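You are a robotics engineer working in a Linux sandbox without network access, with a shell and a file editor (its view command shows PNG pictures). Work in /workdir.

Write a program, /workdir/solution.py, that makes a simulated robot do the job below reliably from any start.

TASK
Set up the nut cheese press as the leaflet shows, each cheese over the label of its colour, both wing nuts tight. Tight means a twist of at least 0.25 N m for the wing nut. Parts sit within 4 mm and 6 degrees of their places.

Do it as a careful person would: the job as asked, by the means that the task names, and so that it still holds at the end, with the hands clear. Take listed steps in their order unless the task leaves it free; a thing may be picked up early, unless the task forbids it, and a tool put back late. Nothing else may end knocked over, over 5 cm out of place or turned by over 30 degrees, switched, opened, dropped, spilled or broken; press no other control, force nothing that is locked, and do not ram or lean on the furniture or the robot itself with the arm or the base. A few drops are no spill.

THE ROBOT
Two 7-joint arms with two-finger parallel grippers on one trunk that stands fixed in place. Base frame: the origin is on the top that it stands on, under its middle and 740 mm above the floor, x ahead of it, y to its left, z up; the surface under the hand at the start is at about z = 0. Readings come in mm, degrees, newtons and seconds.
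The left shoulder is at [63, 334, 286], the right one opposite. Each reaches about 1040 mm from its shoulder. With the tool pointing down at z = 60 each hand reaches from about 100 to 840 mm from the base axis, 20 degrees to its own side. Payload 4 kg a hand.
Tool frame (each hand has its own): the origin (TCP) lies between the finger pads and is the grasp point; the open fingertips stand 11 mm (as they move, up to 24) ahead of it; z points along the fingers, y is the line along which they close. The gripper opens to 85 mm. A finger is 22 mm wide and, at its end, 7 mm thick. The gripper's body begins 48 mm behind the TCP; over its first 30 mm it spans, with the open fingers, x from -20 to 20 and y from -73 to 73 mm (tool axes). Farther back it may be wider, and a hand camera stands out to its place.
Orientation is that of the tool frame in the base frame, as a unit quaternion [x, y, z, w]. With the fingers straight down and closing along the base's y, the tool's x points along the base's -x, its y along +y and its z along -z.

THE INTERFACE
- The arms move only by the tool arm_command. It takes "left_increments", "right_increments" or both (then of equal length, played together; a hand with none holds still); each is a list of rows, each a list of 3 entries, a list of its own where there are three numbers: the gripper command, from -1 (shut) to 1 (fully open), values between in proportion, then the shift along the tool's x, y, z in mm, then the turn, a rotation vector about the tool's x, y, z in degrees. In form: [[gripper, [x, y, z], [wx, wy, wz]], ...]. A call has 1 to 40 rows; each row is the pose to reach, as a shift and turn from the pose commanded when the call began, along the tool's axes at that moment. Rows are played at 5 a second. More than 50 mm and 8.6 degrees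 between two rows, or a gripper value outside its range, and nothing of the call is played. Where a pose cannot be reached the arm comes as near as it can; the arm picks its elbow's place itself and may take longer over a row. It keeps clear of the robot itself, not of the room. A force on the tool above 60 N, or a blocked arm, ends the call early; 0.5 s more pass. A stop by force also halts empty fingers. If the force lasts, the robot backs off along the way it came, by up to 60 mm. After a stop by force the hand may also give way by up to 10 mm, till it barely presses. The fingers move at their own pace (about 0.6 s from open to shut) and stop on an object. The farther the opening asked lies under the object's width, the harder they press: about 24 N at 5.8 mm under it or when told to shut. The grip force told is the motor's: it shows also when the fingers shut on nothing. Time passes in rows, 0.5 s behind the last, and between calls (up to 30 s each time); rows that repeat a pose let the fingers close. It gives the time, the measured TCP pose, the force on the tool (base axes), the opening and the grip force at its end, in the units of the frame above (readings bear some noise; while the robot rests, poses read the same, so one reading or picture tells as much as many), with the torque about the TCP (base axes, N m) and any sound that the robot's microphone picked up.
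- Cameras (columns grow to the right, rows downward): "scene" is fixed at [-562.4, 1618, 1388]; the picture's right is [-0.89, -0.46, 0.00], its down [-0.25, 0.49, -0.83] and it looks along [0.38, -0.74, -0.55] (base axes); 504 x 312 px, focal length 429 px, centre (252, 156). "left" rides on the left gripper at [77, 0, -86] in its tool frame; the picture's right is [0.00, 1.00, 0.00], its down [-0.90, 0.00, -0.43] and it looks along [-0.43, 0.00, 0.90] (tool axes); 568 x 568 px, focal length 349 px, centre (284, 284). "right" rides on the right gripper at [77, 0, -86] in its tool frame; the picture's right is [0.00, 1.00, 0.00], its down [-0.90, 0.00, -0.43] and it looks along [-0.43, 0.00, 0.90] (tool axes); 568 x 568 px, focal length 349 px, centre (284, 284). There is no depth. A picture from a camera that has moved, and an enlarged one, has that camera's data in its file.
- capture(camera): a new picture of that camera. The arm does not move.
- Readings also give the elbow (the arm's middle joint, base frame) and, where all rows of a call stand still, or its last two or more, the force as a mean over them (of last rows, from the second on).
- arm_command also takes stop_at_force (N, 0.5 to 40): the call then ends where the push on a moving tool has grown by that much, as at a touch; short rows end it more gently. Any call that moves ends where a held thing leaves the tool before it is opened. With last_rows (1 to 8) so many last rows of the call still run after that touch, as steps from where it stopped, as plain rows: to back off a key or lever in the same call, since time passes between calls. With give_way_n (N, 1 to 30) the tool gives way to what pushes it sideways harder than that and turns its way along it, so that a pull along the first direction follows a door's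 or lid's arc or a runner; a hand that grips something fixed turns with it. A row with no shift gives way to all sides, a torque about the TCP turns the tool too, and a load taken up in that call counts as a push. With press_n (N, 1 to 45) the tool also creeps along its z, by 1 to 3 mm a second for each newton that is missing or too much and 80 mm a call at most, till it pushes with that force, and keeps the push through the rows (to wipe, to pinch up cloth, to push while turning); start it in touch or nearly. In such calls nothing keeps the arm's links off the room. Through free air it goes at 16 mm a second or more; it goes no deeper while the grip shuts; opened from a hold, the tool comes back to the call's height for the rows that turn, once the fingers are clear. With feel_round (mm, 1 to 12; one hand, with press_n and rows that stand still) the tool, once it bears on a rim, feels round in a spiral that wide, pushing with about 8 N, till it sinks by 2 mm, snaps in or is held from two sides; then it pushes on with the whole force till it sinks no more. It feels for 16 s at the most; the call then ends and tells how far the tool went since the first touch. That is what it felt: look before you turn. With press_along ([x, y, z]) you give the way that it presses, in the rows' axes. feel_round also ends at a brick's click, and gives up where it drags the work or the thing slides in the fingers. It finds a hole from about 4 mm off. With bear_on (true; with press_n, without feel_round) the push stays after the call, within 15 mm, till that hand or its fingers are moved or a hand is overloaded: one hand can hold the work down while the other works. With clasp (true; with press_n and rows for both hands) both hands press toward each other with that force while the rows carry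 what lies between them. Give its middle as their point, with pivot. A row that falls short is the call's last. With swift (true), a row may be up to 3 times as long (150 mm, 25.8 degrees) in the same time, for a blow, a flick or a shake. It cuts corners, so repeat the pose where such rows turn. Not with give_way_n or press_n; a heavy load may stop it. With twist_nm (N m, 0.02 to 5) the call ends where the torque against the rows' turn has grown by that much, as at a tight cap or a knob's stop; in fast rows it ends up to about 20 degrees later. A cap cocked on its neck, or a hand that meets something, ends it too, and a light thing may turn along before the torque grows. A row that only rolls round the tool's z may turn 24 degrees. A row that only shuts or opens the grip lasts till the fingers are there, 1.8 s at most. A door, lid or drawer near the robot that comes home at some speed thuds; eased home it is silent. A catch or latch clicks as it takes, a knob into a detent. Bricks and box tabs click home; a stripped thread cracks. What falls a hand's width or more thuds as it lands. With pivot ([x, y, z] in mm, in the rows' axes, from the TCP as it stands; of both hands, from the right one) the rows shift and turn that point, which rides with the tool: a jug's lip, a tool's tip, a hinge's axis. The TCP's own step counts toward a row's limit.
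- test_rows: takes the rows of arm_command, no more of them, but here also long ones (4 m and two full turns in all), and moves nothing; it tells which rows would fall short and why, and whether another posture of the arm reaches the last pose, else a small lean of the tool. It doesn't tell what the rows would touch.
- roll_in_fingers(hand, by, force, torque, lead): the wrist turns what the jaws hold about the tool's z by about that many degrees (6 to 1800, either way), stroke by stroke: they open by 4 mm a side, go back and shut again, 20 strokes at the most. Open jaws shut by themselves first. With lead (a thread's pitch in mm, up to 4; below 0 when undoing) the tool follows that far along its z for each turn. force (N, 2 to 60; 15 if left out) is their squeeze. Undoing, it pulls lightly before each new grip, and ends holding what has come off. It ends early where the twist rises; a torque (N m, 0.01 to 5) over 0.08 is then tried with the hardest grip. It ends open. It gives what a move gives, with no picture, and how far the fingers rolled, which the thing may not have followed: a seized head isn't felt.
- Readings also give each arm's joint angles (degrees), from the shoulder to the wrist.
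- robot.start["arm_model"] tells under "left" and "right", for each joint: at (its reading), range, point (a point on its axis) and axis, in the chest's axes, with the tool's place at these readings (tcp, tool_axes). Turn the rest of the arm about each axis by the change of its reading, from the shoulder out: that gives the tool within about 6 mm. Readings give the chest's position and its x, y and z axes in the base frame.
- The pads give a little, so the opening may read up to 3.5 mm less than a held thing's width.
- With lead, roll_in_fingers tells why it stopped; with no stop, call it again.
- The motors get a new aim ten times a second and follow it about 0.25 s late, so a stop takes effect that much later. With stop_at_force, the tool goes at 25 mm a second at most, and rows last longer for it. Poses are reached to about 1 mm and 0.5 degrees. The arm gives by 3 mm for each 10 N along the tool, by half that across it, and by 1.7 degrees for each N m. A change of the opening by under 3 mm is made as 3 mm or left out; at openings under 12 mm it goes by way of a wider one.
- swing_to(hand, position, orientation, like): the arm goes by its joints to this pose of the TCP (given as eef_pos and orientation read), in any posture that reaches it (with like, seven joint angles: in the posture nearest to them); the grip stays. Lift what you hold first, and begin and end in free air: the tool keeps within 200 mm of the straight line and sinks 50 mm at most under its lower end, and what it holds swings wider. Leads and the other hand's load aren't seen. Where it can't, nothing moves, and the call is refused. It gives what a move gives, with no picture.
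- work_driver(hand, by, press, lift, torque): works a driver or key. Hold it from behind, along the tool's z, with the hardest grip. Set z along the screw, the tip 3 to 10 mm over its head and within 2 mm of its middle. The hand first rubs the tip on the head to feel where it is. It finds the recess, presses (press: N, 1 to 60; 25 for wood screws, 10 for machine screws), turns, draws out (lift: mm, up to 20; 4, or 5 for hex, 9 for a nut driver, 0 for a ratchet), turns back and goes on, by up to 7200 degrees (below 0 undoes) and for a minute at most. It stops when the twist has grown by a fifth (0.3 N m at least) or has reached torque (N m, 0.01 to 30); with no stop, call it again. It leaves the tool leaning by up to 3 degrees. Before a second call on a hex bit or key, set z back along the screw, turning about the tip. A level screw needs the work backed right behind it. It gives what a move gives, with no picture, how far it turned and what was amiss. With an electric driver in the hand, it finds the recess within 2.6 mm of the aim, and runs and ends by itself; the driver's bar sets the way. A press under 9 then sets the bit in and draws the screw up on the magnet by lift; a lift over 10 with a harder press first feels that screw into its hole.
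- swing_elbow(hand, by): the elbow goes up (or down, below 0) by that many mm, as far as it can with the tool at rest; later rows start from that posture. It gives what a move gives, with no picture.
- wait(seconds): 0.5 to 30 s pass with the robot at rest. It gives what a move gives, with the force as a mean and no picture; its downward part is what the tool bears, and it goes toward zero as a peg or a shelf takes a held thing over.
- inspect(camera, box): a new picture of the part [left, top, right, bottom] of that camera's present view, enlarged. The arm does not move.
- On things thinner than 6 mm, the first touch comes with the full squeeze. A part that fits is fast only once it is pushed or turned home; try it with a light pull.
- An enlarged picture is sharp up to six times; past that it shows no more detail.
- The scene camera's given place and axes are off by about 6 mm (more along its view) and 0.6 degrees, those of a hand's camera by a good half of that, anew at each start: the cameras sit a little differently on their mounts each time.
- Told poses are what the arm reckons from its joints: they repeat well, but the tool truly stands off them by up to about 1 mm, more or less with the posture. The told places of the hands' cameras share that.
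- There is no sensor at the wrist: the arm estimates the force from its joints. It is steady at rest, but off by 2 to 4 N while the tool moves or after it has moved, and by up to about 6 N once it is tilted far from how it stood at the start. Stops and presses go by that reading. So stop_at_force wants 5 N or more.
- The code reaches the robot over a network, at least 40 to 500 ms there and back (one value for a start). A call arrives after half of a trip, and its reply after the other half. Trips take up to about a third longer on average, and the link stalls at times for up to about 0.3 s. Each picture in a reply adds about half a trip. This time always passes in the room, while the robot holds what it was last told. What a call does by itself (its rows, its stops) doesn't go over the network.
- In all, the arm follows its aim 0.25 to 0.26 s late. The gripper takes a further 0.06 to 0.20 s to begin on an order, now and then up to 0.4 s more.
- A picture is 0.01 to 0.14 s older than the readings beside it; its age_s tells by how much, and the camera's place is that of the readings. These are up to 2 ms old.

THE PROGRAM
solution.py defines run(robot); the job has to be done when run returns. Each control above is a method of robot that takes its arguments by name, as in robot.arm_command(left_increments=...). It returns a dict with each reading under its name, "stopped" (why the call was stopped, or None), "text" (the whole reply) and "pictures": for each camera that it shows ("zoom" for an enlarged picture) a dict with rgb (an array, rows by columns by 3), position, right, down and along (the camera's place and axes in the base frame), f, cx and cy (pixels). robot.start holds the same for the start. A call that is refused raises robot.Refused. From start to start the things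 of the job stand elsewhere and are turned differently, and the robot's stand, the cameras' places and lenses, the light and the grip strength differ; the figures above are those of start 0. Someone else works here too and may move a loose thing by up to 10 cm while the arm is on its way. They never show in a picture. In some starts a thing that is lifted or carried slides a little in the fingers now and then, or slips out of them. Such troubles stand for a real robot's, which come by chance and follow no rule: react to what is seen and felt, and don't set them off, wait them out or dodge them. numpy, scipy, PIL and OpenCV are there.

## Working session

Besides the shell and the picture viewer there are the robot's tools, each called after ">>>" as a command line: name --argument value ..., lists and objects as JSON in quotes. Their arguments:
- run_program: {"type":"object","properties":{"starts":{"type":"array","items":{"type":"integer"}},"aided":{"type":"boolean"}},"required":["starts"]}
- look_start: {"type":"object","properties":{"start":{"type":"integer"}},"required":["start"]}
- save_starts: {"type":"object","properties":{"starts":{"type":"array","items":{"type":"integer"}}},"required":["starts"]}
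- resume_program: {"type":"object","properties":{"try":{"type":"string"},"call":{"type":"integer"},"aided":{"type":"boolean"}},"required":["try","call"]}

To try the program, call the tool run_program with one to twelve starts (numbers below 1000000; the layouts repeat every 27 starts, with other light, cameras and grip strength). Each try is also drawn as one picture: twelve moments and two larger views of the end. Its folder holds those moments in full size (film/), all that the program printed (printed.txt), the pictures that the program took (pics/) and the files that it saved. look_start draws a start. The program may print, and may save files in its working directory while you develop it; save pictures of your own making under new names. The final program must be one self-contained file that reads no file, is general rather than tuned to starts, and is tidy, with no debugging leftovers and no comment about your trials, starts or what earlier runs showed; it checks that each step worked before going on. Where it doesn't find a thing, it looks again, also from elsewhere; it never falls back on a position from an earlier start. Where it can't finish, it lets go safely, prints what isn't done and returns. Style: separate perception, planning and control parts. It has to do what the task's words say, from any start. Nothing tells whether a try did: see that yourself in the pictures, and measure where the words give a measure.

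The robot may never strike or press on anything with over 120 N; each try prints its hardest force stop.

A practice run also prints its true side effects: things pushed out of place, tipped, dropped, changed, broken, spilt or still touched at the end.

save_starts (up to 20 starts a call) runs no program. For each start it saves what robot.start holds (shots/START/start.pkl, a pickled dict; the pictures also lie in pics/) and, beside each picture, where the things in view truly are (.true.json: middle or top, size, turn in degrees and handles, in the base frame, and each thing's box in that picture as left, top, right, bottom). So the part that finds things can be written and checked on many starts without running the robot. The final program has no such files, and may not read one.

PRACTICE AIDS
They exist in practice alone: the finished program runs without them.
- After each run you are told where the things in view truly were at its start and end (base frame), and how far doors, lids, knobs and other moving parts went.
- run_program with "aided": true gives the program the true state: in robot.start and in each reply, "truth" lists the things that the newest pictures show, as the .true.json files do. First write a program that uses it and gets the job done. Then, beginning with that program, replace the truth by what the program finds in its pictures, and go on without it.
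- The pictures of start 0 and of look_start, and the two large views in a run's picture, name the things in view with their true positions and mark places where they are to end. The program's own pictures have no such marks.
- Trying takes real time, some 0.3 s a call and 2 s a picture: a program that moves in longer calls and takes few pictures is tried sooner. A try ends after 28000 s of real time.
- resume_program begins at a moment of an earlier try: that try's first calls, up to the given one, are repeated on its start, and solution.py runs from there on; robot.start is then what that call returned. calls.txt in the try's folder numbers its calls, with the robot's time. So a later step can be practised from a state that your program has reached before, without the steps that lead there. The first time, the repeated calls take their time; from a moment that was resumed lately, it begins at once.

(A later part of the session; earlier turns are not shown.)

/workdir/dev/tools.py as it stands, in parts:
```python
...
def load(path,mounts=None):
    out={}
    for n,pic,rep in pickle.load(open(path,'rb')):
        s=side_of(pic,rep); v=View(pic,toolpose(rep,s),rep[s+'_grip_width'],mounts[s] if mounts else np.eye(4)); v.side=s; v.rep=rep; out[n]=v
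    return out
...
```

>>> run_program --starts '[171,172,173,174,175,176,177,178,179,180,181,182]'

```text
start 171: the program ran to its end; ended at 805 s after 371 calls; force stops 0; side effects: none; picture: runs/045_start171/film.png
truly, at the start (base frame, mm): press slab middle [349.0, -15.0, 78.0], turned -90.0 degrees; drip pan middle [433.0, 274.0, 13.0], turned -89.0 degrees; drain plate middle [342.0, 358.0, 11.0], turned -89.0 degrees; cheese mould middle [255.0, 357.0, 28.0], turned -89.0 degrees; paprika nut cheese middle [268.0, -325.0, 16.0], turned -89.0 degrees; press plunger middle [344.0, -238.0, 24.0], turned -89.0 degrees; drain plate middle [343.0, 273.0, 11.0], turned -89.0 degrees; cheese mould middle [256.0, 272.0, 28.0], turned -89.0 degrees; plain nut cheese middle [270.0, -409.0, 16.0], turned -89.0 degrees; press plunger middle [346.0, -323.0, 24.0], turned -89.0 degrees; drain plate middle [344.0, 188.0, 11.0], turned -89.0 degrees; cheese mould middle [257.0, 187.0, 28.0], turned -89.0 degrees; herb nut cheese middle [266.0, -240.0, 16.0], turned -89.0 degrees; press plunger middle [348.0, -408.0, 24.0], turned -89.0 degrees; press bar middle [507.0, -379.0, 24.0], turned 69.0 degrees; press spring middle [485.0, -59.0, 15.0], turned -44.0 degrees
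truly, at the end (base frame, mm): press slab middle [349.0, -15.0, 78.0], turned -90.0 degrees; drip pan middle [349.0, -16.0, 28.0], turned -90.0 degrees; drain plate middle [350.0, 50.0, 30.0], turned -179.0 degrees; cheese mould middle [350.0, 50.0, 55.0], turned -148.0 degrees; press plunger middle [349.0, -81.0, 81.0], turned -103.0 degrees; drain plate middle [350.0, -15.0, 30.0], turned -104.0 degrees; cheese mould middle [350.0, -15.0, 55.0], turned -104.0 degrees; press plunger middle [350.0, -15.0, 81.0], turned -91.0 degrees; drain plate middle [350.0, -82.0, 30.0], turned -104.0 degrees; cheese mould middle [350.0, -81.0, 55.0], turned -73.0 degrees; press plunger middle [351.0, 50.0, 80.0], turned -91.0 degrees; press bar middle [349.0, -15.0, 109.0], turned 90.0 degrees; wing nut middle [348.0, -131.0, 158.0], turned -58.0 degrees; wing nut middle [349.0, 101.0, 157.0], turned -107.0 degrees; cheese tray middle [368.0, -322.0, 8.0], turned -89.0 degrees; mould tray middle [348.0, 273.0, 7.0], turned -89.0 degrees
The press is set up, with both wing nuts tight.

start 172: the program ran to its end; ended at 864 s after 375 calls; force stops 0; side effects: none; picture: runs/045_start172/film.png
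truly, at the start (base frame, mm): press slab middle [373.0, -34.0, 78.0], turned -89.0 degrees; drip pan middle [454.0, 305.0, 13.0], turned -89.0 degrees; drain plate middle [362.0, 389.0, 11.0], turned -89.0 degrees; cheese mould middle [275.0, 387.0, 28.0], turned -89.0 degrees; paprika nut cheese middle [270.0, -320.0, 16.0], turned -90.0 degrees; press plunger middle [348.0, -235.0, 24.0], turned -90.0 degrees; drain plate middle [364.0, 304.0, 11.0], turned -89.0 degrees; cheese mould middle [277.0, 302.0, 28.0], turned -89.0 degrees; plain nut cheese middle [270.0, -405.0, 16.0], turned -90.0 degrees; press plunger middle [348.0, -320.0, 24.0], turned -90.0 degrees; drain plate middle [365.0, 219.0, 11.0], turned -89.0 degrees; cheese mould middle [278.0, 217.0, 28.0], turned -89.0 degrees; herb nut cheese middle [270.0, -235.0, 16.0], turned -90.0 degrees; press plunger middle [348.0, -405.0, 24.0], turned -90.0 degrees; press bar middle [480.0, -320.0, 24.0], turned -90.0 degrees; press spring middle [490.0, 38.0, 15.0], turned -109.0 degrees
truly, at the end (base frame, mm): press slab middle [373.0, -34.0, 78.0], turned -89.0 degrees; drip pan middle [374.0, -35.0, 28.0], turned -89.0 degrees; drain plate middle [373.0, 31.0, 30.0], turned -88.0 degrees; cheese mould middle [373.0, 32.0, 55.0], turned -164.0 degrees; drain plate middle [374.0, -34.0, 30.0], turned -103.0 degrees; cheese mould middle [374.0, -34.0, 55.0], turned -74.0 degrees; drain plate middle [375.0, -100.0, 30.0], turned -103.0 degrees; cheese mould middle [376.0, -100.0, 55.0], turned -92.0 degrees; press bar middle [373.0, -34.0, 109.0], turned -89.0 degrees; press spring middle [372.0, 82.0, 131.0], turned -140.0 degrees; cheese tray middle [370.0, -320.0, 8.0], turned -90.0 degrees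; mould tray middle [369.0, 304.0, 7.0], turned -89.0 degrees; kitchen roll middle [660.0, 370.0, 115.0], turned -120.0 degrees; lid middle [665.0, -490.0, 126.0], turned -105.0 degrees; stoneware jar middle [665.0, -490.0, 61.0], turned -105.0 degrees; napkin middle [386.0, -644.0, 19.0], its own corners [[339.0, -664.0, 1.0], [288.0, -597.0, 1.0], [383.0, -563.0, 1.0], [473.0, -733.0, 1.0]], 26% lying open
The press is set up, with both wing nuts tight.

start 173: the program ran to its end; ended at 866 s after 377 calls; force stops 0; side effects: none; picture: runs/045_start173/film.png
truly, at the start (base frame, mm): press slab middle [347.0, -20.0, 78.0], turned -91.0 degrees; drip pan middle [436.0, 292.0, 13.0], turned -92.0 degrees; drain plate middle [349.0, 380.0, 11.0], turned -92.0 degrees; cheese mould middle [262.0, 382.0, 28.0], turned -92.0 degrees; paprika nut cheese middle [270.0, -320.0, 16.0], turned -90.0 degrees; press plunger middle [348.0, -235.0, 24.0], turned -90.0 degrees; drain plate middle [346.0, 295.0, 11.0], turned -92.0 degrees; cheese mould middle [259.0, 297.0, 28.0], turned -92.0 degrees; plain nut cheese middle [270.0, -405.0, 16.0], turned -90.0 degrees; press plunger middle [348.0, -320.0, 24.0], turned -90.0 degrees; drain plate middle [344.0, 210.0, 11.0], turned -92.0 degrees; cheese mould middle [257.0, 212.0, 28.0], turned -92.0 degrees; herb nut cheese middle [270.0, -235.0, 16.0], turned -90.0 degrees; press plunger middle [348.0, -405.0, 24.0], turned -90.0 degrees; press bar middle [517.0, -382.0, 22.0], turned 73.0 degrees; press spring middle [445.0, 38.0, 15.0], turned -23.0 degrees
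truly, at the end (base frame, mm): press slab middle [347.0, -20.0, 78.0], turned -91.0 degrees; drip pan middle [346.0, -21.0, 28.0], turned -91.0 degrees; drain plate middle [348.0, 46.0, 30.0], turned -78.0 degrees; cheese mould middle [348.0, 45.0, 55.0], turned -123.0 degrees; press plunger middle [347.0, -87.0, 81.0], turned -72.0 degrees; drain plate middle [347.0, -21.0, 30.0], turned -93.0 degrees; cheese mould middle [347.0, -20.0, 55.0], turned -63.0 degrees; press plunger middle [347.0, -20.0, 81.0], turned -91.0 degrees; drain plate middle [346.0, -87.0, 30.0], turned -92.0 degrees; cheese mould middle [346.0, -87.0, 55.0], turned -78.0 degrees; press plunger middle [348.0, 45.0, 80.0], turned -76.0 degrees; press bar middle [347.0, -20.0, 109.0], turned 89.0 degrees; press spring middle [349.0, 96.0, 131.0], turned -19.0 degrees; wing nut middle [345.0, -136.0, 158.0], turned -55.0 degrees; wing nut middle [349.0, 96.0, 157.0], turned -70.0 degrees; cheese tray middle [370.0, -320.0, 8.0], turned -90.0 degrees
Trying again: the fingers missed the plunger
The press is set up, with both wing nuts tight.

start 174: the program ran to its end; ended at 865 s after 382 calls; force stops 0; side effects: none; picture: runs/045_start174/film.png
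truly, at the start (base frame, mm): press slab middle [361.0, -12.0, 78.0], turned -88.0 degrees; drip pan middle [450.0, 302.0, 13.0], turned -89.0 degrees; drain plate middle [358.0, 385.0, 11.0], turned -89.0 degrees; cheese mould middle [271.0, 383.0, 28.0], turned -89.0 degrees; paprika nut cheese middle [270.0, -320.0, 16.0], turned -90.0 degrees; press plunger middle [348.0, -235.0, 24.0], turned -90.0 degrees; drain plate middle [360.0, 300.0, 11.0], turned -89.0 degrees; cheese mould middle [273.0, 298.0, 28.0], turned -89.0 degrees; plain nut cheese middle [270.0, -405.0, 16.0], turned -90.0 degrees; press plunger middle [348.0, -320.0, 24.0], turned -90.0 degrees; drain plate middle [362.0, 215.0, 11.0], turned -89.0 degrees; cheese mould middle [275.0, 213.0, 28.0], turned -89.0 degrees; herb nut cheese middle [270.0, -235.0, 16.0], turned -90.0 degrees; press plunger middle [348.0, -405.0, 24.0], turned -90.0 degrees; press bar middle [480.0, -320.0, 24.0], turned -90.0 degrees; press spring middle [456.0, 47.0, 15.0], turned 155.0 degrees
truly, at the end (base frame, mm): press slab middle [360.0, -12.0, 78.0], turned -88.0 degrees; drip pan middle [360.0, -12.0, 28.0], turned -88.0 degrees; drain plate middle [358.0, 53.0, 30.0], turned -86.0 degrees; cheese mould middle [359.0, 54.0, 55.0], turned -101.0 degrees; press plunger middle [363.0, -78.0, 81.0], turned -86.0 degrees; drain plate middle [361.0, -12.0, 30.0], turned -102.0 degrees; cheese mould middle [361.0, -12.0, 55.0], turned -72.0 degrees; press plunger middle [360.0, -12.0, 81.0], turned -86.0 degrees; drain plate middle [363.0, -79.0, 30.0], turned -102.0 degrees; cheese mould middle [362.0, -78.0, 55.0], turned -72.0 degrees; press plunger middle [359.0, 54.0, 81.0], turned -85.0 degrees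; press bar middle [361.0, -11.0, 109.0], turned -88.0 degrees; press spring middle [357.0, 104.0, 131.0], turned -173.0 degrees; wing nut middle [364.0, -128.0, 158.0], turned -60.0 degrees; cheese tray middle [370.0, -320.0, 8.0], turned -90.0 degrees; mould tray middle [365.0, 300.0, 7.0], turned -89.0 degrees
Trying again: the fingers missed the spring
The press is set up, with both wing nuts tight.

start 175: the program ran to its end; ended at 802 s after 372 calls; force stops 0; side effects: none; picture: runs/045_start175/film.png
truly, at the start (base frame, mm): press slab middle [356.0, -16.0, 78.0], turned -88.0 degrees; drip pan middle [442.0, 285.0, 13.0], turned -92.0 degrees; drain plate middle [355.0, 374.0, 11.0], turned -92.0 degrees; cheese mould middle [268.0, 377.0, 28.0], turned -92.0 degrees; paprika nut cheese middle [270.0, -320.0, 16.0], turned -90.0 degrees; press plunger middle [348.0, -235.0, 24.0], turned -90.0 degrees; drain plate middle [352.0, 289.0, 11.0], turned -92.0 degrees; cheese mould middle [265.0, 292.0, 28.0], turned -92.0 degrees; plain nut cheese middle [270.0, -405.0, 16.0], turned -90.0 degrees; press plunger middle [348.0, -320.0, 24.0], turned -90.0 degrees; drain plate middle [348.0, 204.0, 11.0], turned -92.0 degrees; cheese mould middle [261.0, 207.0, 28.0], turned -92.0 degrees; herb nut cheese middle [270.0, -235.0, 16.0], turned -90.0 degrees; press plunger middle [348.0, -405.0, 24.0], turned -90.0 degrees; press bar middle [466.0, -357.0, 24.0], turned 88.0 degrees; press spring middle [418.0, -215.0, 19.0], turned -90.0 degrees
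truly, at the end (base frame, mm): press slab middle [355.0, -16.0, 78.0], turned -88.0 degrees; drip pan middle [355.0, -17.0, 28.0], turned -88.0 degrees; drain plate middle [353.0, 49.0, 30.0], turned -90.0 degrees; cheese mould middle [353.0, 49.0, 55.0], turned -125.0 degrees; press plunger middle [357.0, -81.0, 81.0], turned -88.0 degrees; drain plate middle [355.0, -17.0, 30.0], turned -106.0 degrees; cheese mould middle [356.0, -17.0, 55.0], turned -60.0 degrees; press plunger middle [356.0, -16.0, 81.0], turned -88.0 degrees; drain plate middle [357.0, -82.0, 30.0], turned -102.0 degrees; cheese mould middle [357.0, -81.0, 55.0], turned -91.0 degrees; press plunger middle [353.0, 49.0, 81.0], turned -88.0 degrees; press bar middle [355.0, -16.0, 109.0], turned 92.0 degrees; wing nut middle [358.0, -132.0, 158.0], turned -58.0 degrees; wing nut middle [351.0, 100.0, 157.0], turned -31.0 degrees; cheese tray middle [370.0, -320.0, 8.0], turned -90.0 degrees; mould tray middle [357.0, 288.0, 7.0], turned -92.0 degrees
Trying again: the cheese is not where it was
The press is set up, with both wing nuts tight.

start 176: the program ran to its end; ended at 786 s after 370 calls; force stops 0; side effects: none; picture: runs/045_start176/film.png
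truly, at the start (base frame, mm): press slab middle [345.0, -20.0, 78.0], turned -90.0 degrees; drip pan middle [453.0, 300.0, 13.0], turned -89.0 degrees; drain plate middle [361.0, 383.0, 11.0], turned -89.0 degrees; cheese mould middle [274.0, 381.0, 28.0], turned -89.0 degrees; paprika nut cheese middle [270.0, -320.0, 16.0], turned -90.0 degrees; press plunger middle [348.0, -235.0, 24.0], turned -90.0 degrees; drain plate middle [363.0, 298.0, 11.0], turned -89.0 degrees; cheese mould middle [276.0, 296.0, 28.0], turned -89.0 degrees; plain nut cheese middle [270.0, -405.0, 16.0], turned -90.0 degrees; press plunger middle [348.0, -320.0, 24.0], turned -90.0 degrees; drain plate middle [364.0, 213.0, 11.0], turned -89.0 degrees; cheese mould middle [277.0, 211.0, 28.0], turned -89.0 degrees; herb nut cheese middle [270.0, -235.0, 16.0], turned -90.0 degrees; press plunger middle [348.0, -405.0, 24.0], turned -90.0 degrees; press bar middle [480.0, -320.0, 24.0], turned -90.0 degrees; press spring middle [461.0, -43.0, 15.0], turned 132.0 degrees
truly, at the end (base frame, mm): press slab middle [344.0, -20.0, 78.0], turned -90.0 degrees; drip pan middle [344.0, -20.0, 28.0], turned -90.0 degrees; drain plate middle [344.0, 46.0, 30.0], turned -89.0 degrees; cheese mould middle [345.0, 45.0, 55.0], turned -103.0 degrees; press plunger middle [345.0, -85.0, 81.0], turned -92.0 degrees; drain plate middle [344.0, -20.0, 30.0], turned -101.0 degrees; cheese mould middle [345.0, -19.0, 55.0], turned -74.0 degrees; press plunger middle [346.0, -19.0, 81.0], turned -92.0 degrees; drain plate middle [344.0, -85.0, 30.0], turned -82.0 degrees; cheese mould middle [345.0, -85.0, 55.0], turned -89.0 degrees; press plunger middle [346.0, 45.0, 81.0], turned -93.0 degrees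; press bar middle [345.0, -19.0, 109.0], turned -90.0 degrees; cheese tray middle [370.0, -320.0, 8.0], turned -90.0 degrees; mould tray middle [368.0, 298.0, 7.0], turned -89.0 degrees; kitchen roll middle [660.0, 370.0, 115.0], turned -120.0 degrees; lid middle [665.0, -490.0, 126.0], turned -105.0 degrees
The press is set up, with both wing nuts tight.

start 177: the program ran to its end; ended at 919 s after 382 calls; force stops 0; side effects: none; picture: runs/045_start177/film.png
truly, at the start (base frame, mm): press slab middle [345.0, -20.0, 78.0], turned -90.0 degrees; drip pan middle [455.0, 280.0, 13.0], turned -90.0 degrees; drain plate middle [365.0, 365.0, 11.0], turned -90.0 degrees; cheese mould middle [278.0, 365.0, 28.0], turned -90.0 degrees; paprika nut cheese middle [270.0, -320.0, 16.0], turned -90.0 degrees; press plunger middle [348.0, -235.0, 24.0], turned -90.0 degrees; drain plate middle [365.0, 280.0, 11.0], turned -90.0 degrees; cheese mould middle [278.0, 280.0, 28.0], turned -90.0 degrees; plain nut cheese middle [270.0, -405.0, 16.0], turned -90.0 degrees; press plunger middle [348.0, -320.0, 24.0], turned -90.0 degrees; drain plate middle [365.0, 195.0, 11.0], turned -90.0 degrees; cheese mould middle [278.0, 195.0, 28.0], turned -90.0 degrees; herb nut cheese middle [270.0, -235.0, 16.0], turned -90.0 degrees; press plunger middle [348.0, -405.0, 24.0], turned -90.0 degrees; press bar middle [480.0, -320.0, 24.0], turned -90.0 degrees; press spring middle [433.0, -93.0, 15.0], turned 101.0 degrees
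truly, at the end (base frame, mm): press slab middle [345.0, -20.0, 78.0], turned -90.0 degrees; drip pan middle [344.0, -20.0, 28.0], turned -90.0 degrees; drain plate middle [345.0, 46.0, 30.0], turned -91.0 degrees; cheese mould middle [346.0, 47.0, 55.0], turned -106.0 degrees; press plunger middle [346.0, -85.0, 81.0], turned -88.0 degrees; drain plate middle [345.0, -20.0, 30.0], turned -90.0 degrees; cheese mould middle [345.0, -20.0, 55.0], turned -121.0 degrees; press plunger middle [345.0, -20.0, 81.0], turned -88.0 degrees; drain plate middle [345.0, -86.0, 30.0], turned -76.0 degrees; cheese mould middle [345.0, -85.0, 55.0], turned -91.0 degrees; press plunger middle [347.0, 47.0, 81.0], turned -87.0 degrees; press bar middle [345.0, -19.0, 109.0], turned -90.0 degrees; wing nut middle [344.0, -136.0, 158.0], turned -55.0 degrees; cheese tray middle [370.0, -320.0, 8.0], turned -90.0 degrees; mould tray middle [370.0, 280.0, 7.0], turned -90.0 degrees; kitchen roll middle [660.0, 370.0, 115.0], turned -120.0 degrees
The press is set up, with both wing nuts tight.

start 178: the program ran to its end; ended at 819 s after 378 calls; force stops 0; side effects: none; picture: runs/045_start178/film.png
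truly, at the start (base frame, mm): press slab middle [375.0, -20.0, 78.0], turned -90.0 degrees; drip pan middle [450.0, 322.0, 13.0], turned -89.0 degrees; drain plate middle [359.0, 406.0, 11.0], turned -89.0 degrees; cheese mould middle [272.0, 404.0, 28.0], turned -89.0 degrees; paprika nut cheese middle [270.0, -320.0, 16.0], turned -90.0 degrees; press plunger middle [348.0, -235.0, 24.0], turned -90.0 degrees; drain plate middle [360.0, 321.0, 11.0], turned -89.0 degrees; cheese mould middle [273.0, 319.0, 28.0], turned -89.0 degrees; plain nut cheese middle [270.0, -405.0, 16.0], turned -90.0 degrees; press plunger middle [348.0, -320.0, 24.0], turned -90.0 degrees; drain plate middle [361.0, 236.0, 11.0], turned -89.0 degrees; cheese mould middle [274.0, 234.0, 28.0], turned -89.0 degrees; herb nut cheese middle [270.0, -235.0, 16.0], turned -90.0 degrees; press plunger middle [348.0, -405.0, 24.0], turned -90.0 degrees; press bar middle [481.0, -287.0, 24.0], turned -96.0 degrees; press spring middle [490.0, 93.0, 15.0], turned -150.0 degrees
truly, at the end (base frame, mm): press slab middle [376.0, -20.0, 78.0], turned -90.0 degrees; drip pan middle [375.0, -20.0, 28.0], turned -90.0 degrees; drain plate middle [375.0, 45.0, 30.0], turned -89.0 degrees; cheese mould middle [375.0, 45.0, 55.0], turned -149.0 degrees; drain plate middle [375.0, -21.0, 30.0], turned -104.0 degrees; cheese mould middle [376.0, -21.0, 55.0], turned -104.0 degrees; drain plate middle [375.0, -86.0, 30.0], turned 76.0 degrees; cheese mould middle [376.0, -86.0, 55.0], turned -90.0 degrees; press bar middle [376.0, -20.0, 109.0], turned -90.0 degrees; press spring middle [376.0, 96.0, 131.0], turned -151.0 degrees; cheese tray middle [370.0, -320.0, 8.0], turned -90.0 degrees;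 mould tray middle [365.0, 321.0, 7.0], turned -89.0 degrees; kitchen roll middle [660.0, 370.0, 115.0], turned -120.0 degrees; lid middle [665.0, -490.0, 126.0], turned -105.0 degrees; stoneware jar middle [665.0, -490.0, 61.0], turned -105.0 degrees; napkin middle [386.0, -644.0, 19.0], its own corners [[339.0, -664.0, 1.0], [288.0, -597.0, 1.0], [383.0, -563.0, 1.0], [474.0, -733.0, 1.0]], 26% lying open
Trying again: the fingers met something at the cheese
The press is set up, with both wing nuts tight.

start 179: the program ran to its end; ended at 886 s after 379 calls; force stops 0; side effects: none; picture: runs/045_start179/film.png
truly, at the start (base frame, mm): press slab middle [345.0, -20.0, 78.0], turned -90.0 degrees; drip pan middle [443.0, 289.0, 13.0], turned -88.0 degrees; drain plate middle [350.0, 371.0, 11.0], turned -88.0 degrees; cheese mould middle [263.0, 367.0, 28.0], turned -88.0 degrees; paprika nut cheese middle [267.0, -326.0, 16.0], turned -90.0 degrees; press plunger middle [345.0, -241.0, 24.0], turned -90.0 degrees; drain plate middle [353.0, 286.0, 11.0], turned -88.0 degrees; cheese mould middle [266.0, 282.0, 28.0], turned -88.0 degrees; plain nut cheese middle [266.0, -411.0, 16.0], turned -90.0 degrees; press plunger middle [345.0, -326.0, 24.0], turned -90.0 degrees; drain plate middle [356.0, 201.0, 11.0], turned -88.0 degrees; cheese mould middle [269.0, 197.0, 28.0], turned -88.0 degrees; herb nut cheese middle [267.0, -241.0, 16.0], turned -90.0 degrees; press plunger middle [344.0, -411.0, 24.0], turned -90.0 degrees; press bar middle [477.0, -327.0, 24.0], turned -90.0 degrees; press spring middle [456.0, -31.0, 15.0], turned 44.0 degrees
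truly, at the end (base frame, mm): press slab middle [344.0, -20.0, 78.0], turned -91.0 degrees; drip pan middle [344.0, -20.0, 28.0], turned -91.0 degrees; drain plate middle [345.0, 45.0, 30.0], turned -88.0 degrees; cheese mould middle [345.0, 45.0, 55.0], turned -118.0 degrees; press plunger middle [345.0, -85.0, 81.0], turned -89.0 degrees; drain plate middle [345.0, -20.0, 30.0], turned -103.0 degrees; cheese mould middle [345.0, -19.0, 55.0], turned -58.0 degrees; press plunger middle [345.0, -19.0, 81.0], turned -89.0 degrees; drain plate middle [344.0, -86.0, 30.0], turned -103.0 degrees; cheese mould middle [345.0, -85.0, 55.0], turned -89.0 degrees; press plunger middle [345.0, 46.0, 81.0], turned -89.0 degrees; press bar middle [344.0, -20.0, 109.0], turned -91.0 degrees; wing nut middle [342.0, -136.0, 158.0], turned 119.0 degrees; wing nut middle [346.0, 96.0, 157.0], turned -33.0 degrees; cheese tray middle [367.0, -326.0, 8.0], turned -90.0 degrees; mould tray middle [358.0, 286.0, 7.0], turned -88.0 degrees
The press is set up, with both wing nuts tight.

start 180: the program ran to its end; ended at 814 s after 379 calls; force stops 0; side effects: none; picture: runs/045_start180/film.png
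truly, at the start (base frame, mm): press slab middle [351.0, -15.0, 78.0], turned -92.0 degrees; drip pan middle [446.0, 305.0, 13.0], turned -87.0 degrees; drain plate middle [351.0, 384.0, 11.0], turned -87.0 degrees; cheese mould middle [265.0, 379.0, 28.0], turned -87.0 degrees; paprika nut cheese middle [270.0, -320.0, 16.0], turned -90.0 degrees; press plunger middle [348.0, -235.0, 24.0], turned -90.0 degrees; drain plate middle [357.0, 300.0, 11.0], turned -87.0 degrees; cheese mould middle [270.0, 294.0, 28.0], turned -87.0 degrees; plain nut cheese middle [270.0, -405.0, 16.0], turned -90.0 degrees; press plunger middle [348.0, -320.0, 24.0], turned -90.0 degrees; drain plate middle [362.0, 215.0, 11.0], turned -87.0 degrees; cheese mould middle [275.0, 210.0, 28.0], turned -87.0 degrees; herb nut cheese middle [270.0, -235.0, 16.0], turned -90.0 degrees; press plunger middle [348.0, -405.0, 24.0], turned -90.0 degrees; press bar middle [478.0, -253.0, 24.0], turned 88.0 degrees; press spring middle [443.0, -80.0, 15.0], turned 174.0 degrees
truly, at the end (base frame, mm): press slab middle [350.0, -15.0, 78.0], turned -91.0 degrees; drip pan middle [350.0, -15.0, 28.0], turned -91.0 degrees; drain plate middle [352.0, 50.0, 30.0], turned -73.0 degrees; cheese mould middle [353.0, 51.0, 55.0], turned -118.0 degrees; drain plate middle [350.0, -15.0, 30.0], turned -88.0 degrees; cheese mould middle [350.0, -15.0, 55.0], turned -74.0 degrees; drain plate middle [349.0, -80.0, 30.0], turned 45.0 degrees; cheese mould middle [349.0, -80.0, 55.0], turned -88.0 degrees; press bar middle [351.0, -15.0, 109.0], turned 89.0 degrees; cheese tray middle [370.0, -320.0, 8.0], turned -90.0 degrees; mould tray middle [362.0, 300.0, 7.0], turned -87.0 degrees; kitchen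 roll middle [660.0, 370.0, 115.0], turned -120.0 degrees; lid middle [665.0, -490.0, 126.0], turned -105.0 degrees; stoneware jar middle [665.0, -490.0, 61.0], turned -105.0 degrees; napkin middle [386.0, -644.0, 19.0], its own corners [[339.0, -664.0, 1.0], [288.0, -597.0, 1.0], [383.0, -563.0, 1.0], [473.0, -733.0, 1.0]], 26% lying open; lid middle [665.0, -630.0, 143.0], turned -112.0 degrees
Trying again: the fingers missed the drain plate
The press is set up, with both wing nuts tight.

start 181: the program ran to its end; ended at 829 s after 372 calls; force stops 0; side effects: none; picture: runs/045_start181/film.png
truly, at the start (base frame, mm): press slab middle [380.0, -14.0, 78.0], turned -87.0 degrees; drip pan middle [438.0, 322.0, 13.0], turned -88.0 degrees; drain plate middle [345.0, 405.0, 11.0], turned -88.0 degrees; cheese mould middle [258.0, 402.0, 28.0], turned -88.0 degrees; paprika nut cheese middle [270.0, -320.0, 16.0], turned -90.0 degrees; press plunger middle [348.0, -235.0, 24.0], turned -90.0 degrees; drain plate middle [348.0, 320.0, 11.0], turned -88.0 degrees; cheese mould middle [261.0, 317.0, 28.0], turned -88.0 degrees; plain nut cheese middle [270.0, -405.0, 16.0], turned -90.0 degrees; press plunger middle [348.0, -320.0, 24.0], turned -90.0 degrees; drain plate middle [350.0, 235.0, 11.0], turned -88.0 degrees; cheese mould middle [263.0, 232.0, 28.0], turned -88.0 degrees; herb nut cheese middle [270.0, -235.0, 16.0], turned -90.0 degrees; press plunger middle [348.0, -405.0, 24.0], turned -90.0 degrees; press bar middle [488.0, -468.0, 20.0], turned 74.0 degrees; press spring middle [503.0, -77.0, 15.0], turned 9.0 degrees
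truly, at the end (base frame, mm): press slab middle [379.0, -15.0, 78.0], turned -87.0 degrees; drip pan middle [380.0, -15.0, 28.0], turned -87.0 degrees; drain plate middle [377.0, 51.0, 30.0], turned -85.0 degrees; cheese mould middle [377.0, 51.0, 55.0], turned -116.0 degrees; press plunger middle [383.0, -80.0, 81.0], turned -87.0 degrees; drain plate middle [380.0, -15.0, 30.0], turned -101.0 degrees; cheese mould middle [380.0, -14.0, 55.0], turned -56.0 degrees; press plunger middle [379.0, -13.0, 81.0], turned -87.0 degrees; drain plate middle [383.0, -80.0, 30.0], turned -100.0 degrees; cheese mould middle [383.0, -80.0, 55.0], turned -71.0 degrees; press plunger middle [376.0, 51.0, 81.0], turned -102.0 degrees; press bar middle [380.0, -14.0, 109.0], turned 93.0 degrees; wing nut middle [385.0, -131.0, 158.0], turned -61.0 degrees; wing nut middle [374.0, 101.0, 157.0], turned 21.0 degrees; cheese tray middle [370.0, -320.0, 8.0], turned -90.0 degrees; mould tray middle [353.0, 320.0, 7.0], turned -88.0 degrees
The press is set up, with both wing nuts tight.

start 182: the program ran to its end; ended at 897 s after 386 calls; force stops 0; side effects: none; picture: runs/045_start182/film.png
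truly, at the start (base frame, mm): press slab middle [357.0, -9.0, 78.0], turned -88.0 degrees; drip pan middle [432.0, 296.0, 13.0], turned -88.0 degrees; drain plate middle [339.0, 378.0, 11.0], turned -88.0 degrees; cheese mould middle [252.0, 374.0, 28.0], turned -88.0 degrees; paprika nut cheese middle [270.0, -320.0, 16.0], turned -90.0 degrees; press plunger middle [348.0, -235.0, 24.0], turned -90.0 degrees; drain plate middle [342.0, 293.0, 11.0], turned -88.0 degrees; cheese mould middle [255.0, 289.0, 28.0], turned -88.0 degrees; plain nut cheese middle [270.0, -405.0, 16.0], turned -90.0 degrees; press plunger middle [348.0, -320.0, 24.0], turned -90.0 degrees; drain plate middle [345.0, 208.0, 11.0], turned -88.0 degrees; cheese mould middle [258.0, 205.0, 28.0], turned -88.0 degrees; herb nut cheese middle [270.0, -235.0, 16.0], turned -90.0 degrees; press plunger middle [348.0, -405.0, 24.0], turned -90.0 degrees; press bar middle [541.0, -369.0, 8.0], turned 88.0 degrees; press spring middle [500.0, 2.0, 15.0], turned 113.0 degrees
truly, at the end (base frame, mm): press slab middle [357.0, -9.0, 78.0], turned -88.0 degrees; drip pan middle [358.0, -10.0, 28.0], turned -88.0 degrees; drain plate middle [356.0, 56.0, 30.0], turned -85.0 degrees; cheese mould middle [356.0, 57.0, 55.0], turned -130.0 degrees; press plunger middle [361.0, -75.0, 81.0], turned -87.0 degrees; drain plate middle [358.0, -10.0, 30.0], turned -100.0 degrees; cheese mould middle [359.0, -9.0, 55.0], turned -100.0 degrees; press plunger middle [359.0, -8.0, 81.0], turned -86.0 degrees; drain plate middle [360.0, -76.0, 30.0], turned -100.0 degrees; cheese mould middle [361.0, -75.0, 55.0], turned -86.0 degrees; press plunger middle [356.0, 57.0, 81.0], turned -86.0 degrees; press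 bar middle [358.0, -9.0, 109.0], turned 92.0 degrees; wing nut middle [361.0, -125.0, 158.0], turned 122.0 degrees; wing nut middle [354.0, 106.0, 157.0], turned -34.0 degrees; cheese tray middle [370.0, -320.0, 8.0], turned -90.0 degrees; mould tray middle [347.0, 293.0, 7.0], turned -88.0 degrees
The press is set up, with both wing nuts tight.
```

```bash
cd /workdir; ls runs/045_start171 runs/045_start171/film; ls runs/045_start171/pics | tail -6; ls runs/045_start171/pics | wc -l; sed -n 1,5p runs/045_start171/calls.txt | cut -c1-250; tail -12 runs/045_start171/calls.txt | cut -c1-250; cat runs/045_start171/printed.txt
python - <<'E'
import glob,cv2,numpy as np
ims=[]
for s in range(171,183):
    f=sorted(glob.glob(f'/workdir/runs/045_start{s}/pics/*right.png'))[-1]
    im=cv2.imread(f)[110:370]; cv2.putText(im,str(s),(5,25),0,0.8,(0,255,255),2); ims.append(im)
cv2.imwrite('/tmp/m.png',np.vstack([np.hstack(ims[i:i+3]) for i in range(0,12,3)]))
E
```

```text
runs/045_start171:
calls.txt
film
film.png
pics
printed.txt
solution.py

runs/045_start171/film:
00_0s.png
01_32s.png
02_86s.png
03_113s.png
04_146s.png
05_184s.png
06_258s.png
07_327s.png
08_407s.png
09_510s.png
10_713s.png
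11_805s.png
384_right.json
384_right.png
406_right.json
406_right.png
417_right.json
417_right.png
150
1 1.8 s arm_command
2 1.8 s capture
3 4.1 s arm_command
4 4.2 s capture
5 8.1 s arm_command
360 784.9 s arm_command
361 786.7 s arm_command
362 787.9 s arm_command
363 790.3 s arm_command
364 791.7 s arm_command
365 793.0 s arm_command
366 794.4 s arm_command
367 796.2 s arm_command
368 799.7 s arm_command
369 799.8 s capture
370 801.7 s arm_command
371 804.6 s arm_command
The press is set up, with both wing nuts tight.
```

View /tmp/m.png

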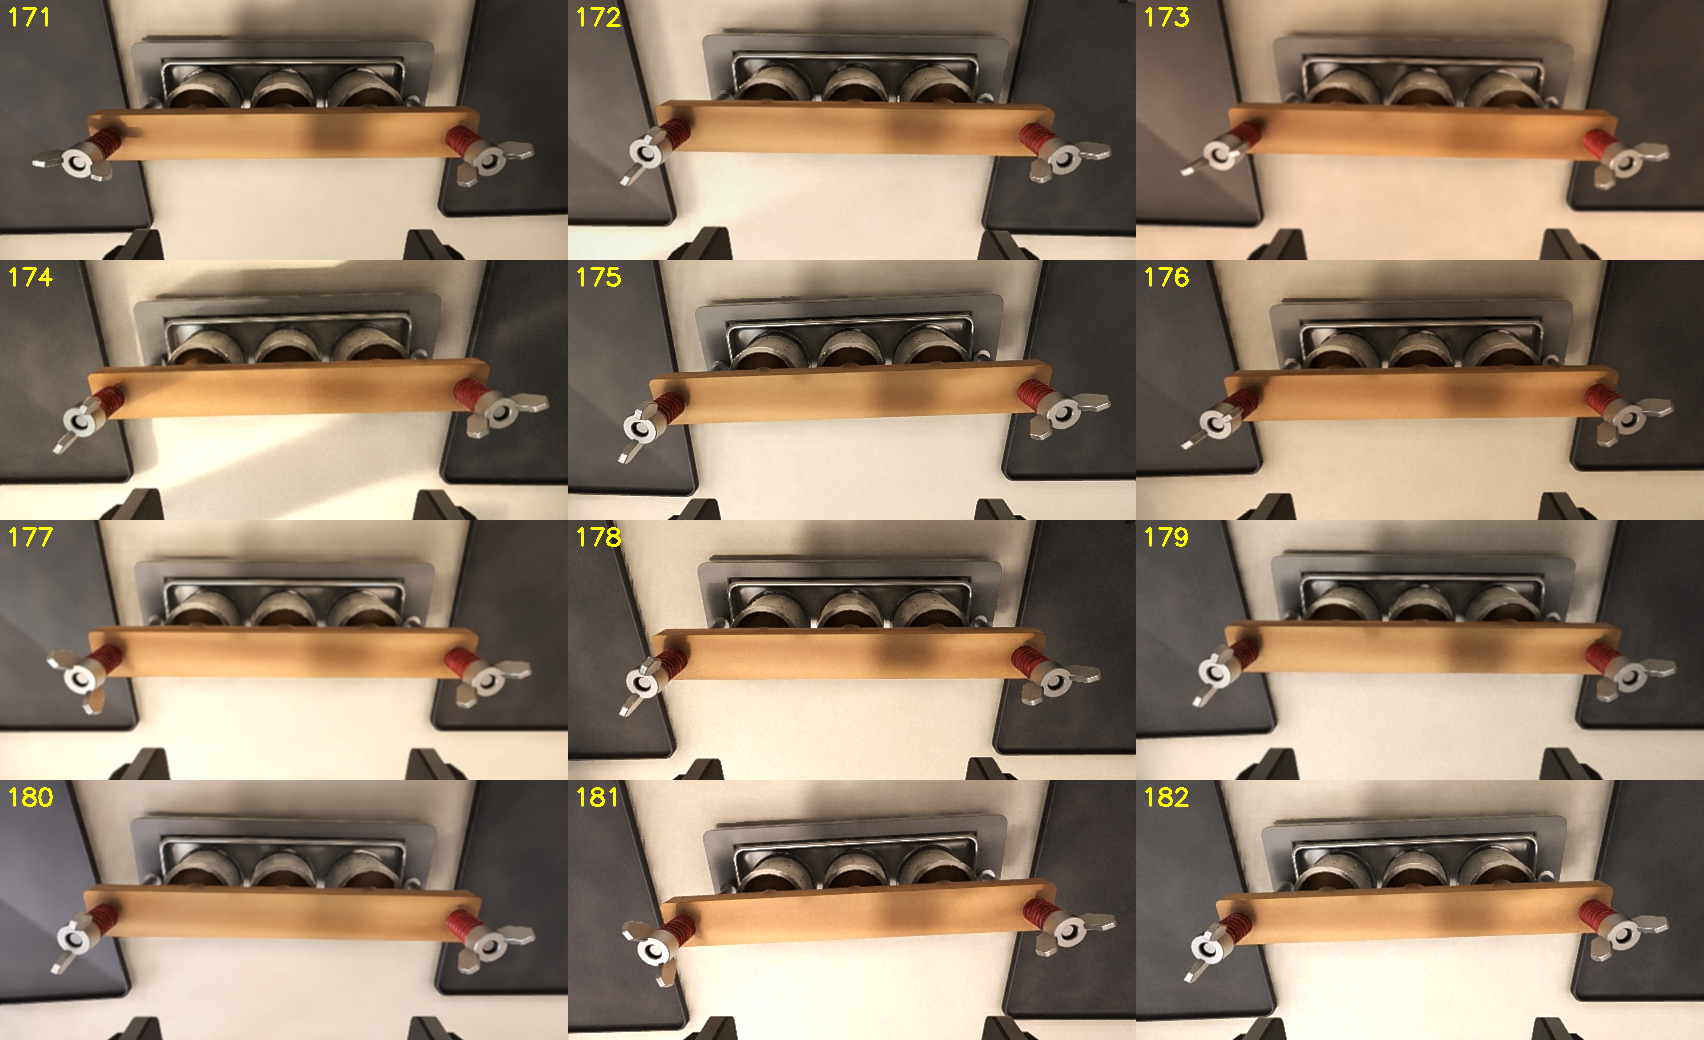

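View /workdir/runs/045_start178/film.png

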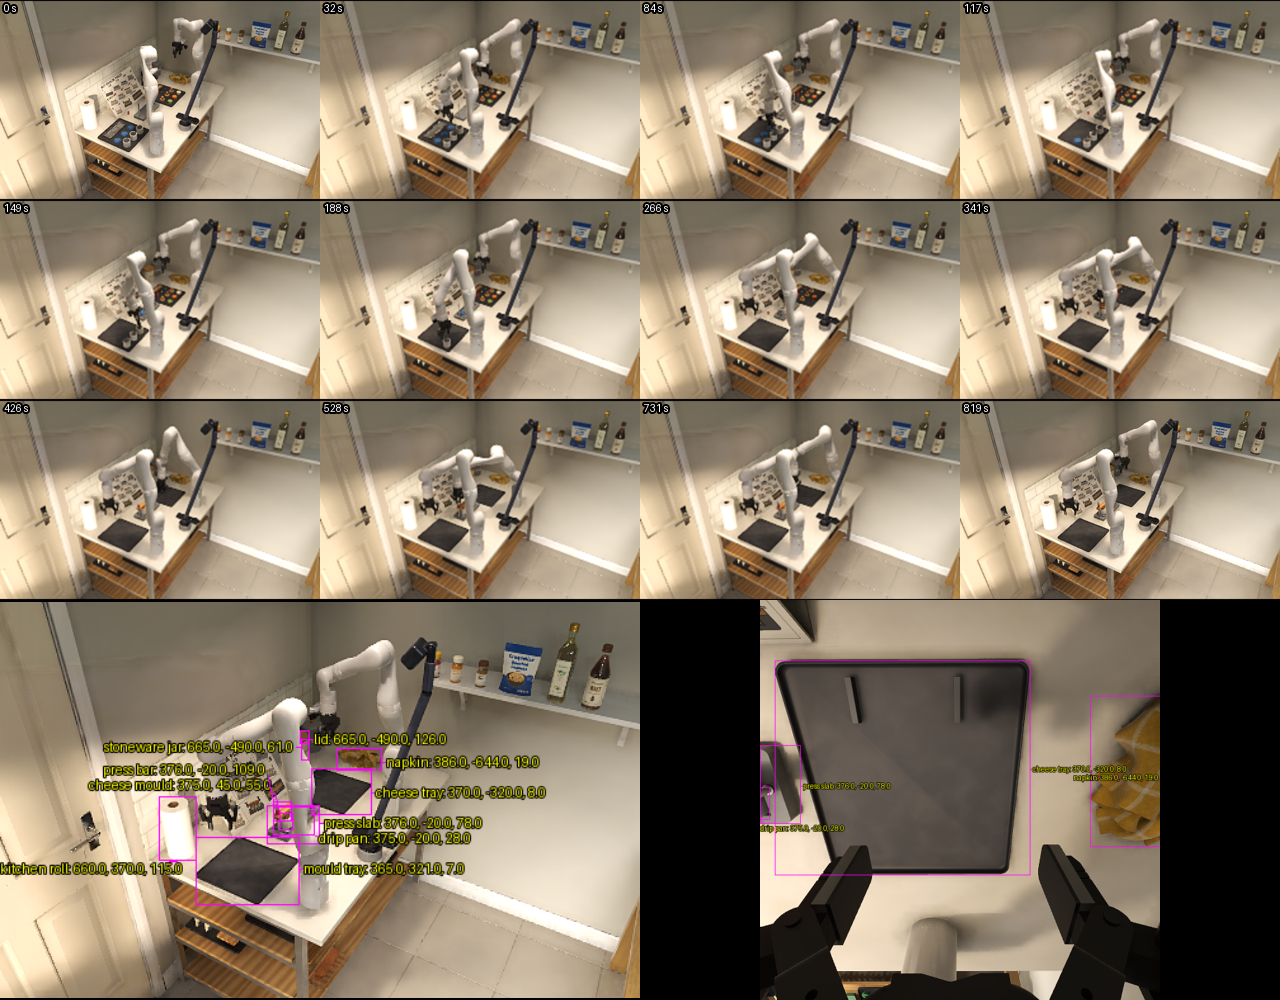

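```bash
cd /workdir; cat runs/045_start171/pics/417_right.json | head -c 700; echo; python - <<'E'
import glob,cv2,json,numpy as np
slabs={171:(349,-15),172:(373,-34),173:(347,-20),174:(360,-12),175:(355,-16),176:(344,-20),177:(345,-20),178:(376,-20),179:(344,-20),180:(350,-15),181:(379,-15),182:(357,-9)}
def cam(f):
    j=json.load(open(f[:-4]+'.json')); return j
for s in (171,):
    for f in sorted(glob.glob(f'runs/045_start{s}/pics/*.png')):
        j=cam(f); print(f[-13:], np.round(j.get('position',j.get('pos',[0,0,0]))))
E
```

```text
{"position": [427.9, -14.8, 335.1], "right": [-0.0075, -1.0, 0.0014], "down": [-0.902, 0.0073, 0.4317], "along": [-0.4317, 0.0019, -0.902], "f": 349.3, "cx": 284.0, "cy": 284.0, "age_s": 0.048}
/000_left.png [298. -36. 427.]
000_right.png [ 303. -486.  414.]
000_scene.png [ -59.  -87. 1110.]
/002_left.png [389. -10. 377.]
/004_left.png [180. -20. 271.]
/007_left.png [410. 203. 350.]
/009_left.png [460. 277. 285.]
/012_left.png [377. 352. 220.]
015_right.png [ 394. -413.  350.]
017_right.png [ 497. -374.  350.]
020_right.png [ 382. -253.  280.]
022_right.png [ 413. -294.  220.]
/026_left.png [434. 339. 225.]
/031_left.png [434. 340. 117.]
/034_left.png [350.  49. 154.]
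/039_left.png [350.  49. 185.]
/042_left.png [384. 254. 180.]
/050_left.png [404. -28. 160.]
/055_left.png [404. -28. 193.]
/057_left.png [399. 327. 180.]
/064_left.png [415.  22. 160.]
/069_left.png [415.  24. 192.]
/071_left.png [398. 412. 180.]
/078_left.png [403.  -6. 160.]
/082_left.png [405.  -6. 196.]
/085_left.png [334. 230. 183.]
/091_left.png [413. -20. 172.]
/095_left.png [411. -19. 202.]
/098_left.png [326. 203. 174.]
/104_left.png [ 399. -101.  165.]
/108_left.png [ 400. -100.  195.]
/111_left.png [350. 332. 174.]
/117_left.png [376. -46. 165.]
/121_left.png [377. -46. 195.]
123_right.png [ 345. -195.  171.]
130_right.png [417. -22. 203.]
135_right.png [414. -17. 236.]
137_right.png [ 356. -432.  172.]
143_right.png [436. -38. 203.]
147_right.png [434. -38. 237.]
150_right.png [ 354. -374.  162.]
155_right.png [422. -18. 194.]
160_right.png [422. -19. 228.]
162_right.png [ 400. -293.  189.]
168_right.png [ 392. -146.  222.]
172_right.png [ 389. -145.  246.]
174_right.png [ 386. -389.  189.]
181_right.png [391. -81. 222.]
185_right.png [389. -80. 246.]
187_right.png [ 388. -475.  189.]
194_right.png [391. -15. 220.]
198_right.png [390. -15. 247.]
201_right.png [392.  35. 280.]
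203_right.png [ 390. -198.  280.]
206_right.png [ 488. -481.  263.]
212_right.png [ 319. -126.  283.]
216_right.png [ 352. -124.  258.]
219_right.png [ 350. -121.  217.]
222_right.png [ 351. -118.  218.]
224_right.png [ 351. -118.  272.]
227_right.png [ 416. -348.  189.]
232_right.png [ 338. -199.  305.]
237_right.png [ 350. -207.  295.]
239_right.png [ 488. -112.  200.]
245_right.png [363.  58. 319.]
250_right.png [376.  56. 311.]
252_right.png [ 420. -416.  178.]
259_right.png [324. -66. 294.]
269_right.png [ 421. -490.  177.]
276_right.png [303. 152. 292.]
285_right.png [417.  59. 326.]
336_right.png [ 393. -193.  327.]
384_right.png [415.  58. 320.]
406_right.png [306. -67. 320.]
417_right.png [428. -15. 335.]
```

```bash
cd /workdir; cat > /tmp/chk.py <<'E'
import glob,cv2,json,sys,numpy as np
def cam(f): return json.load(open(f[:-4]+'.json'))
def proj(j,p):
    d=np.array(p)-j['position']; z=d@j['along']; return np.array([j['cx']+j['f']*(d@j['right'])/z, j['cy']+j['f']*(d@j['down'])/z])
def level(f,x0,y0,z,xs,ys):
    j=cam(f); X,Y=np.meshgrid(xs,ys,indexing='ij'); P=np.stack([X+x0,Y+y0,np.full_like(X,z)],-1)-j['position']
    w=P@j['along']; u=j['cx']+j['f']*(P@j['right'])/w; v=j['cy']+j['f']*(P@j['down'])/w
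    return cv2.remap(cv2.imread(f),u.astype('f'),v.astype('f'),cv2.INTER_LINEAR)
tiles=[]
run=sys.argv[1]
for d in sorted(glob.glob(f'runs/{run}_start*')):
    R=sorted(glob.glob(d+'/pics/*right.png')); L=sorted(glob.glob(d+'/pics/*left.png'))
    j=cam(R[-1]); x0,y0=j['position'][0]-77,j['position'][1]
    best=None
    for f in R[1:]:
        p=cam(f)['position']
        if abs(p[1]-y0)>130 or p[2]>262: continue
        im=level(f,x0,y0,54.,np.arange(45,-45,-.5),np.arange(115,-115,-.5))
        hsv=cv2.cvtColor(im,cv2.COLOR_BGR2HSV).astype(float)
        sc=min(((hsv[...,1]*hsv[...,2]/255)[60:120,c-30:c+30]*(hsv[...,2]>90)[60:120,c-30:c+30]).mean() for c in (99,230,361))
        g=max(((hsv[60:120,c-30:c+30,0]>28)&(hsv[60:120,c-30:c+30,0]<70)&(hsv[60:120,c-30:c+30,1]>60)).mean() for c in (99,230,361))
        sc*=0.2+g
        if best is None or sc>best[0]: best=(sc,im,f)
    lab=level(L[2],x0-52,y0,12.,np.arange(22,-22,-.5),np.arange(115,-115,-.5))
    t=np.vstack([best[1],lab]); cv2.putText(t,d[-3:],(5,22),0,0.7,(0,255,255),2); tiles.append(cv2.copyMakeBorder(t,3,3,3,3,0,value=(255,255,255)))
cv2.imwrite('/tmp/m.png',np.vstack([np.hstack(tiles[i:i+3]) for i in range(0,len(tiles),3)]))
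E
python /tmp/chk.py 045
```

```text
(no output)
```

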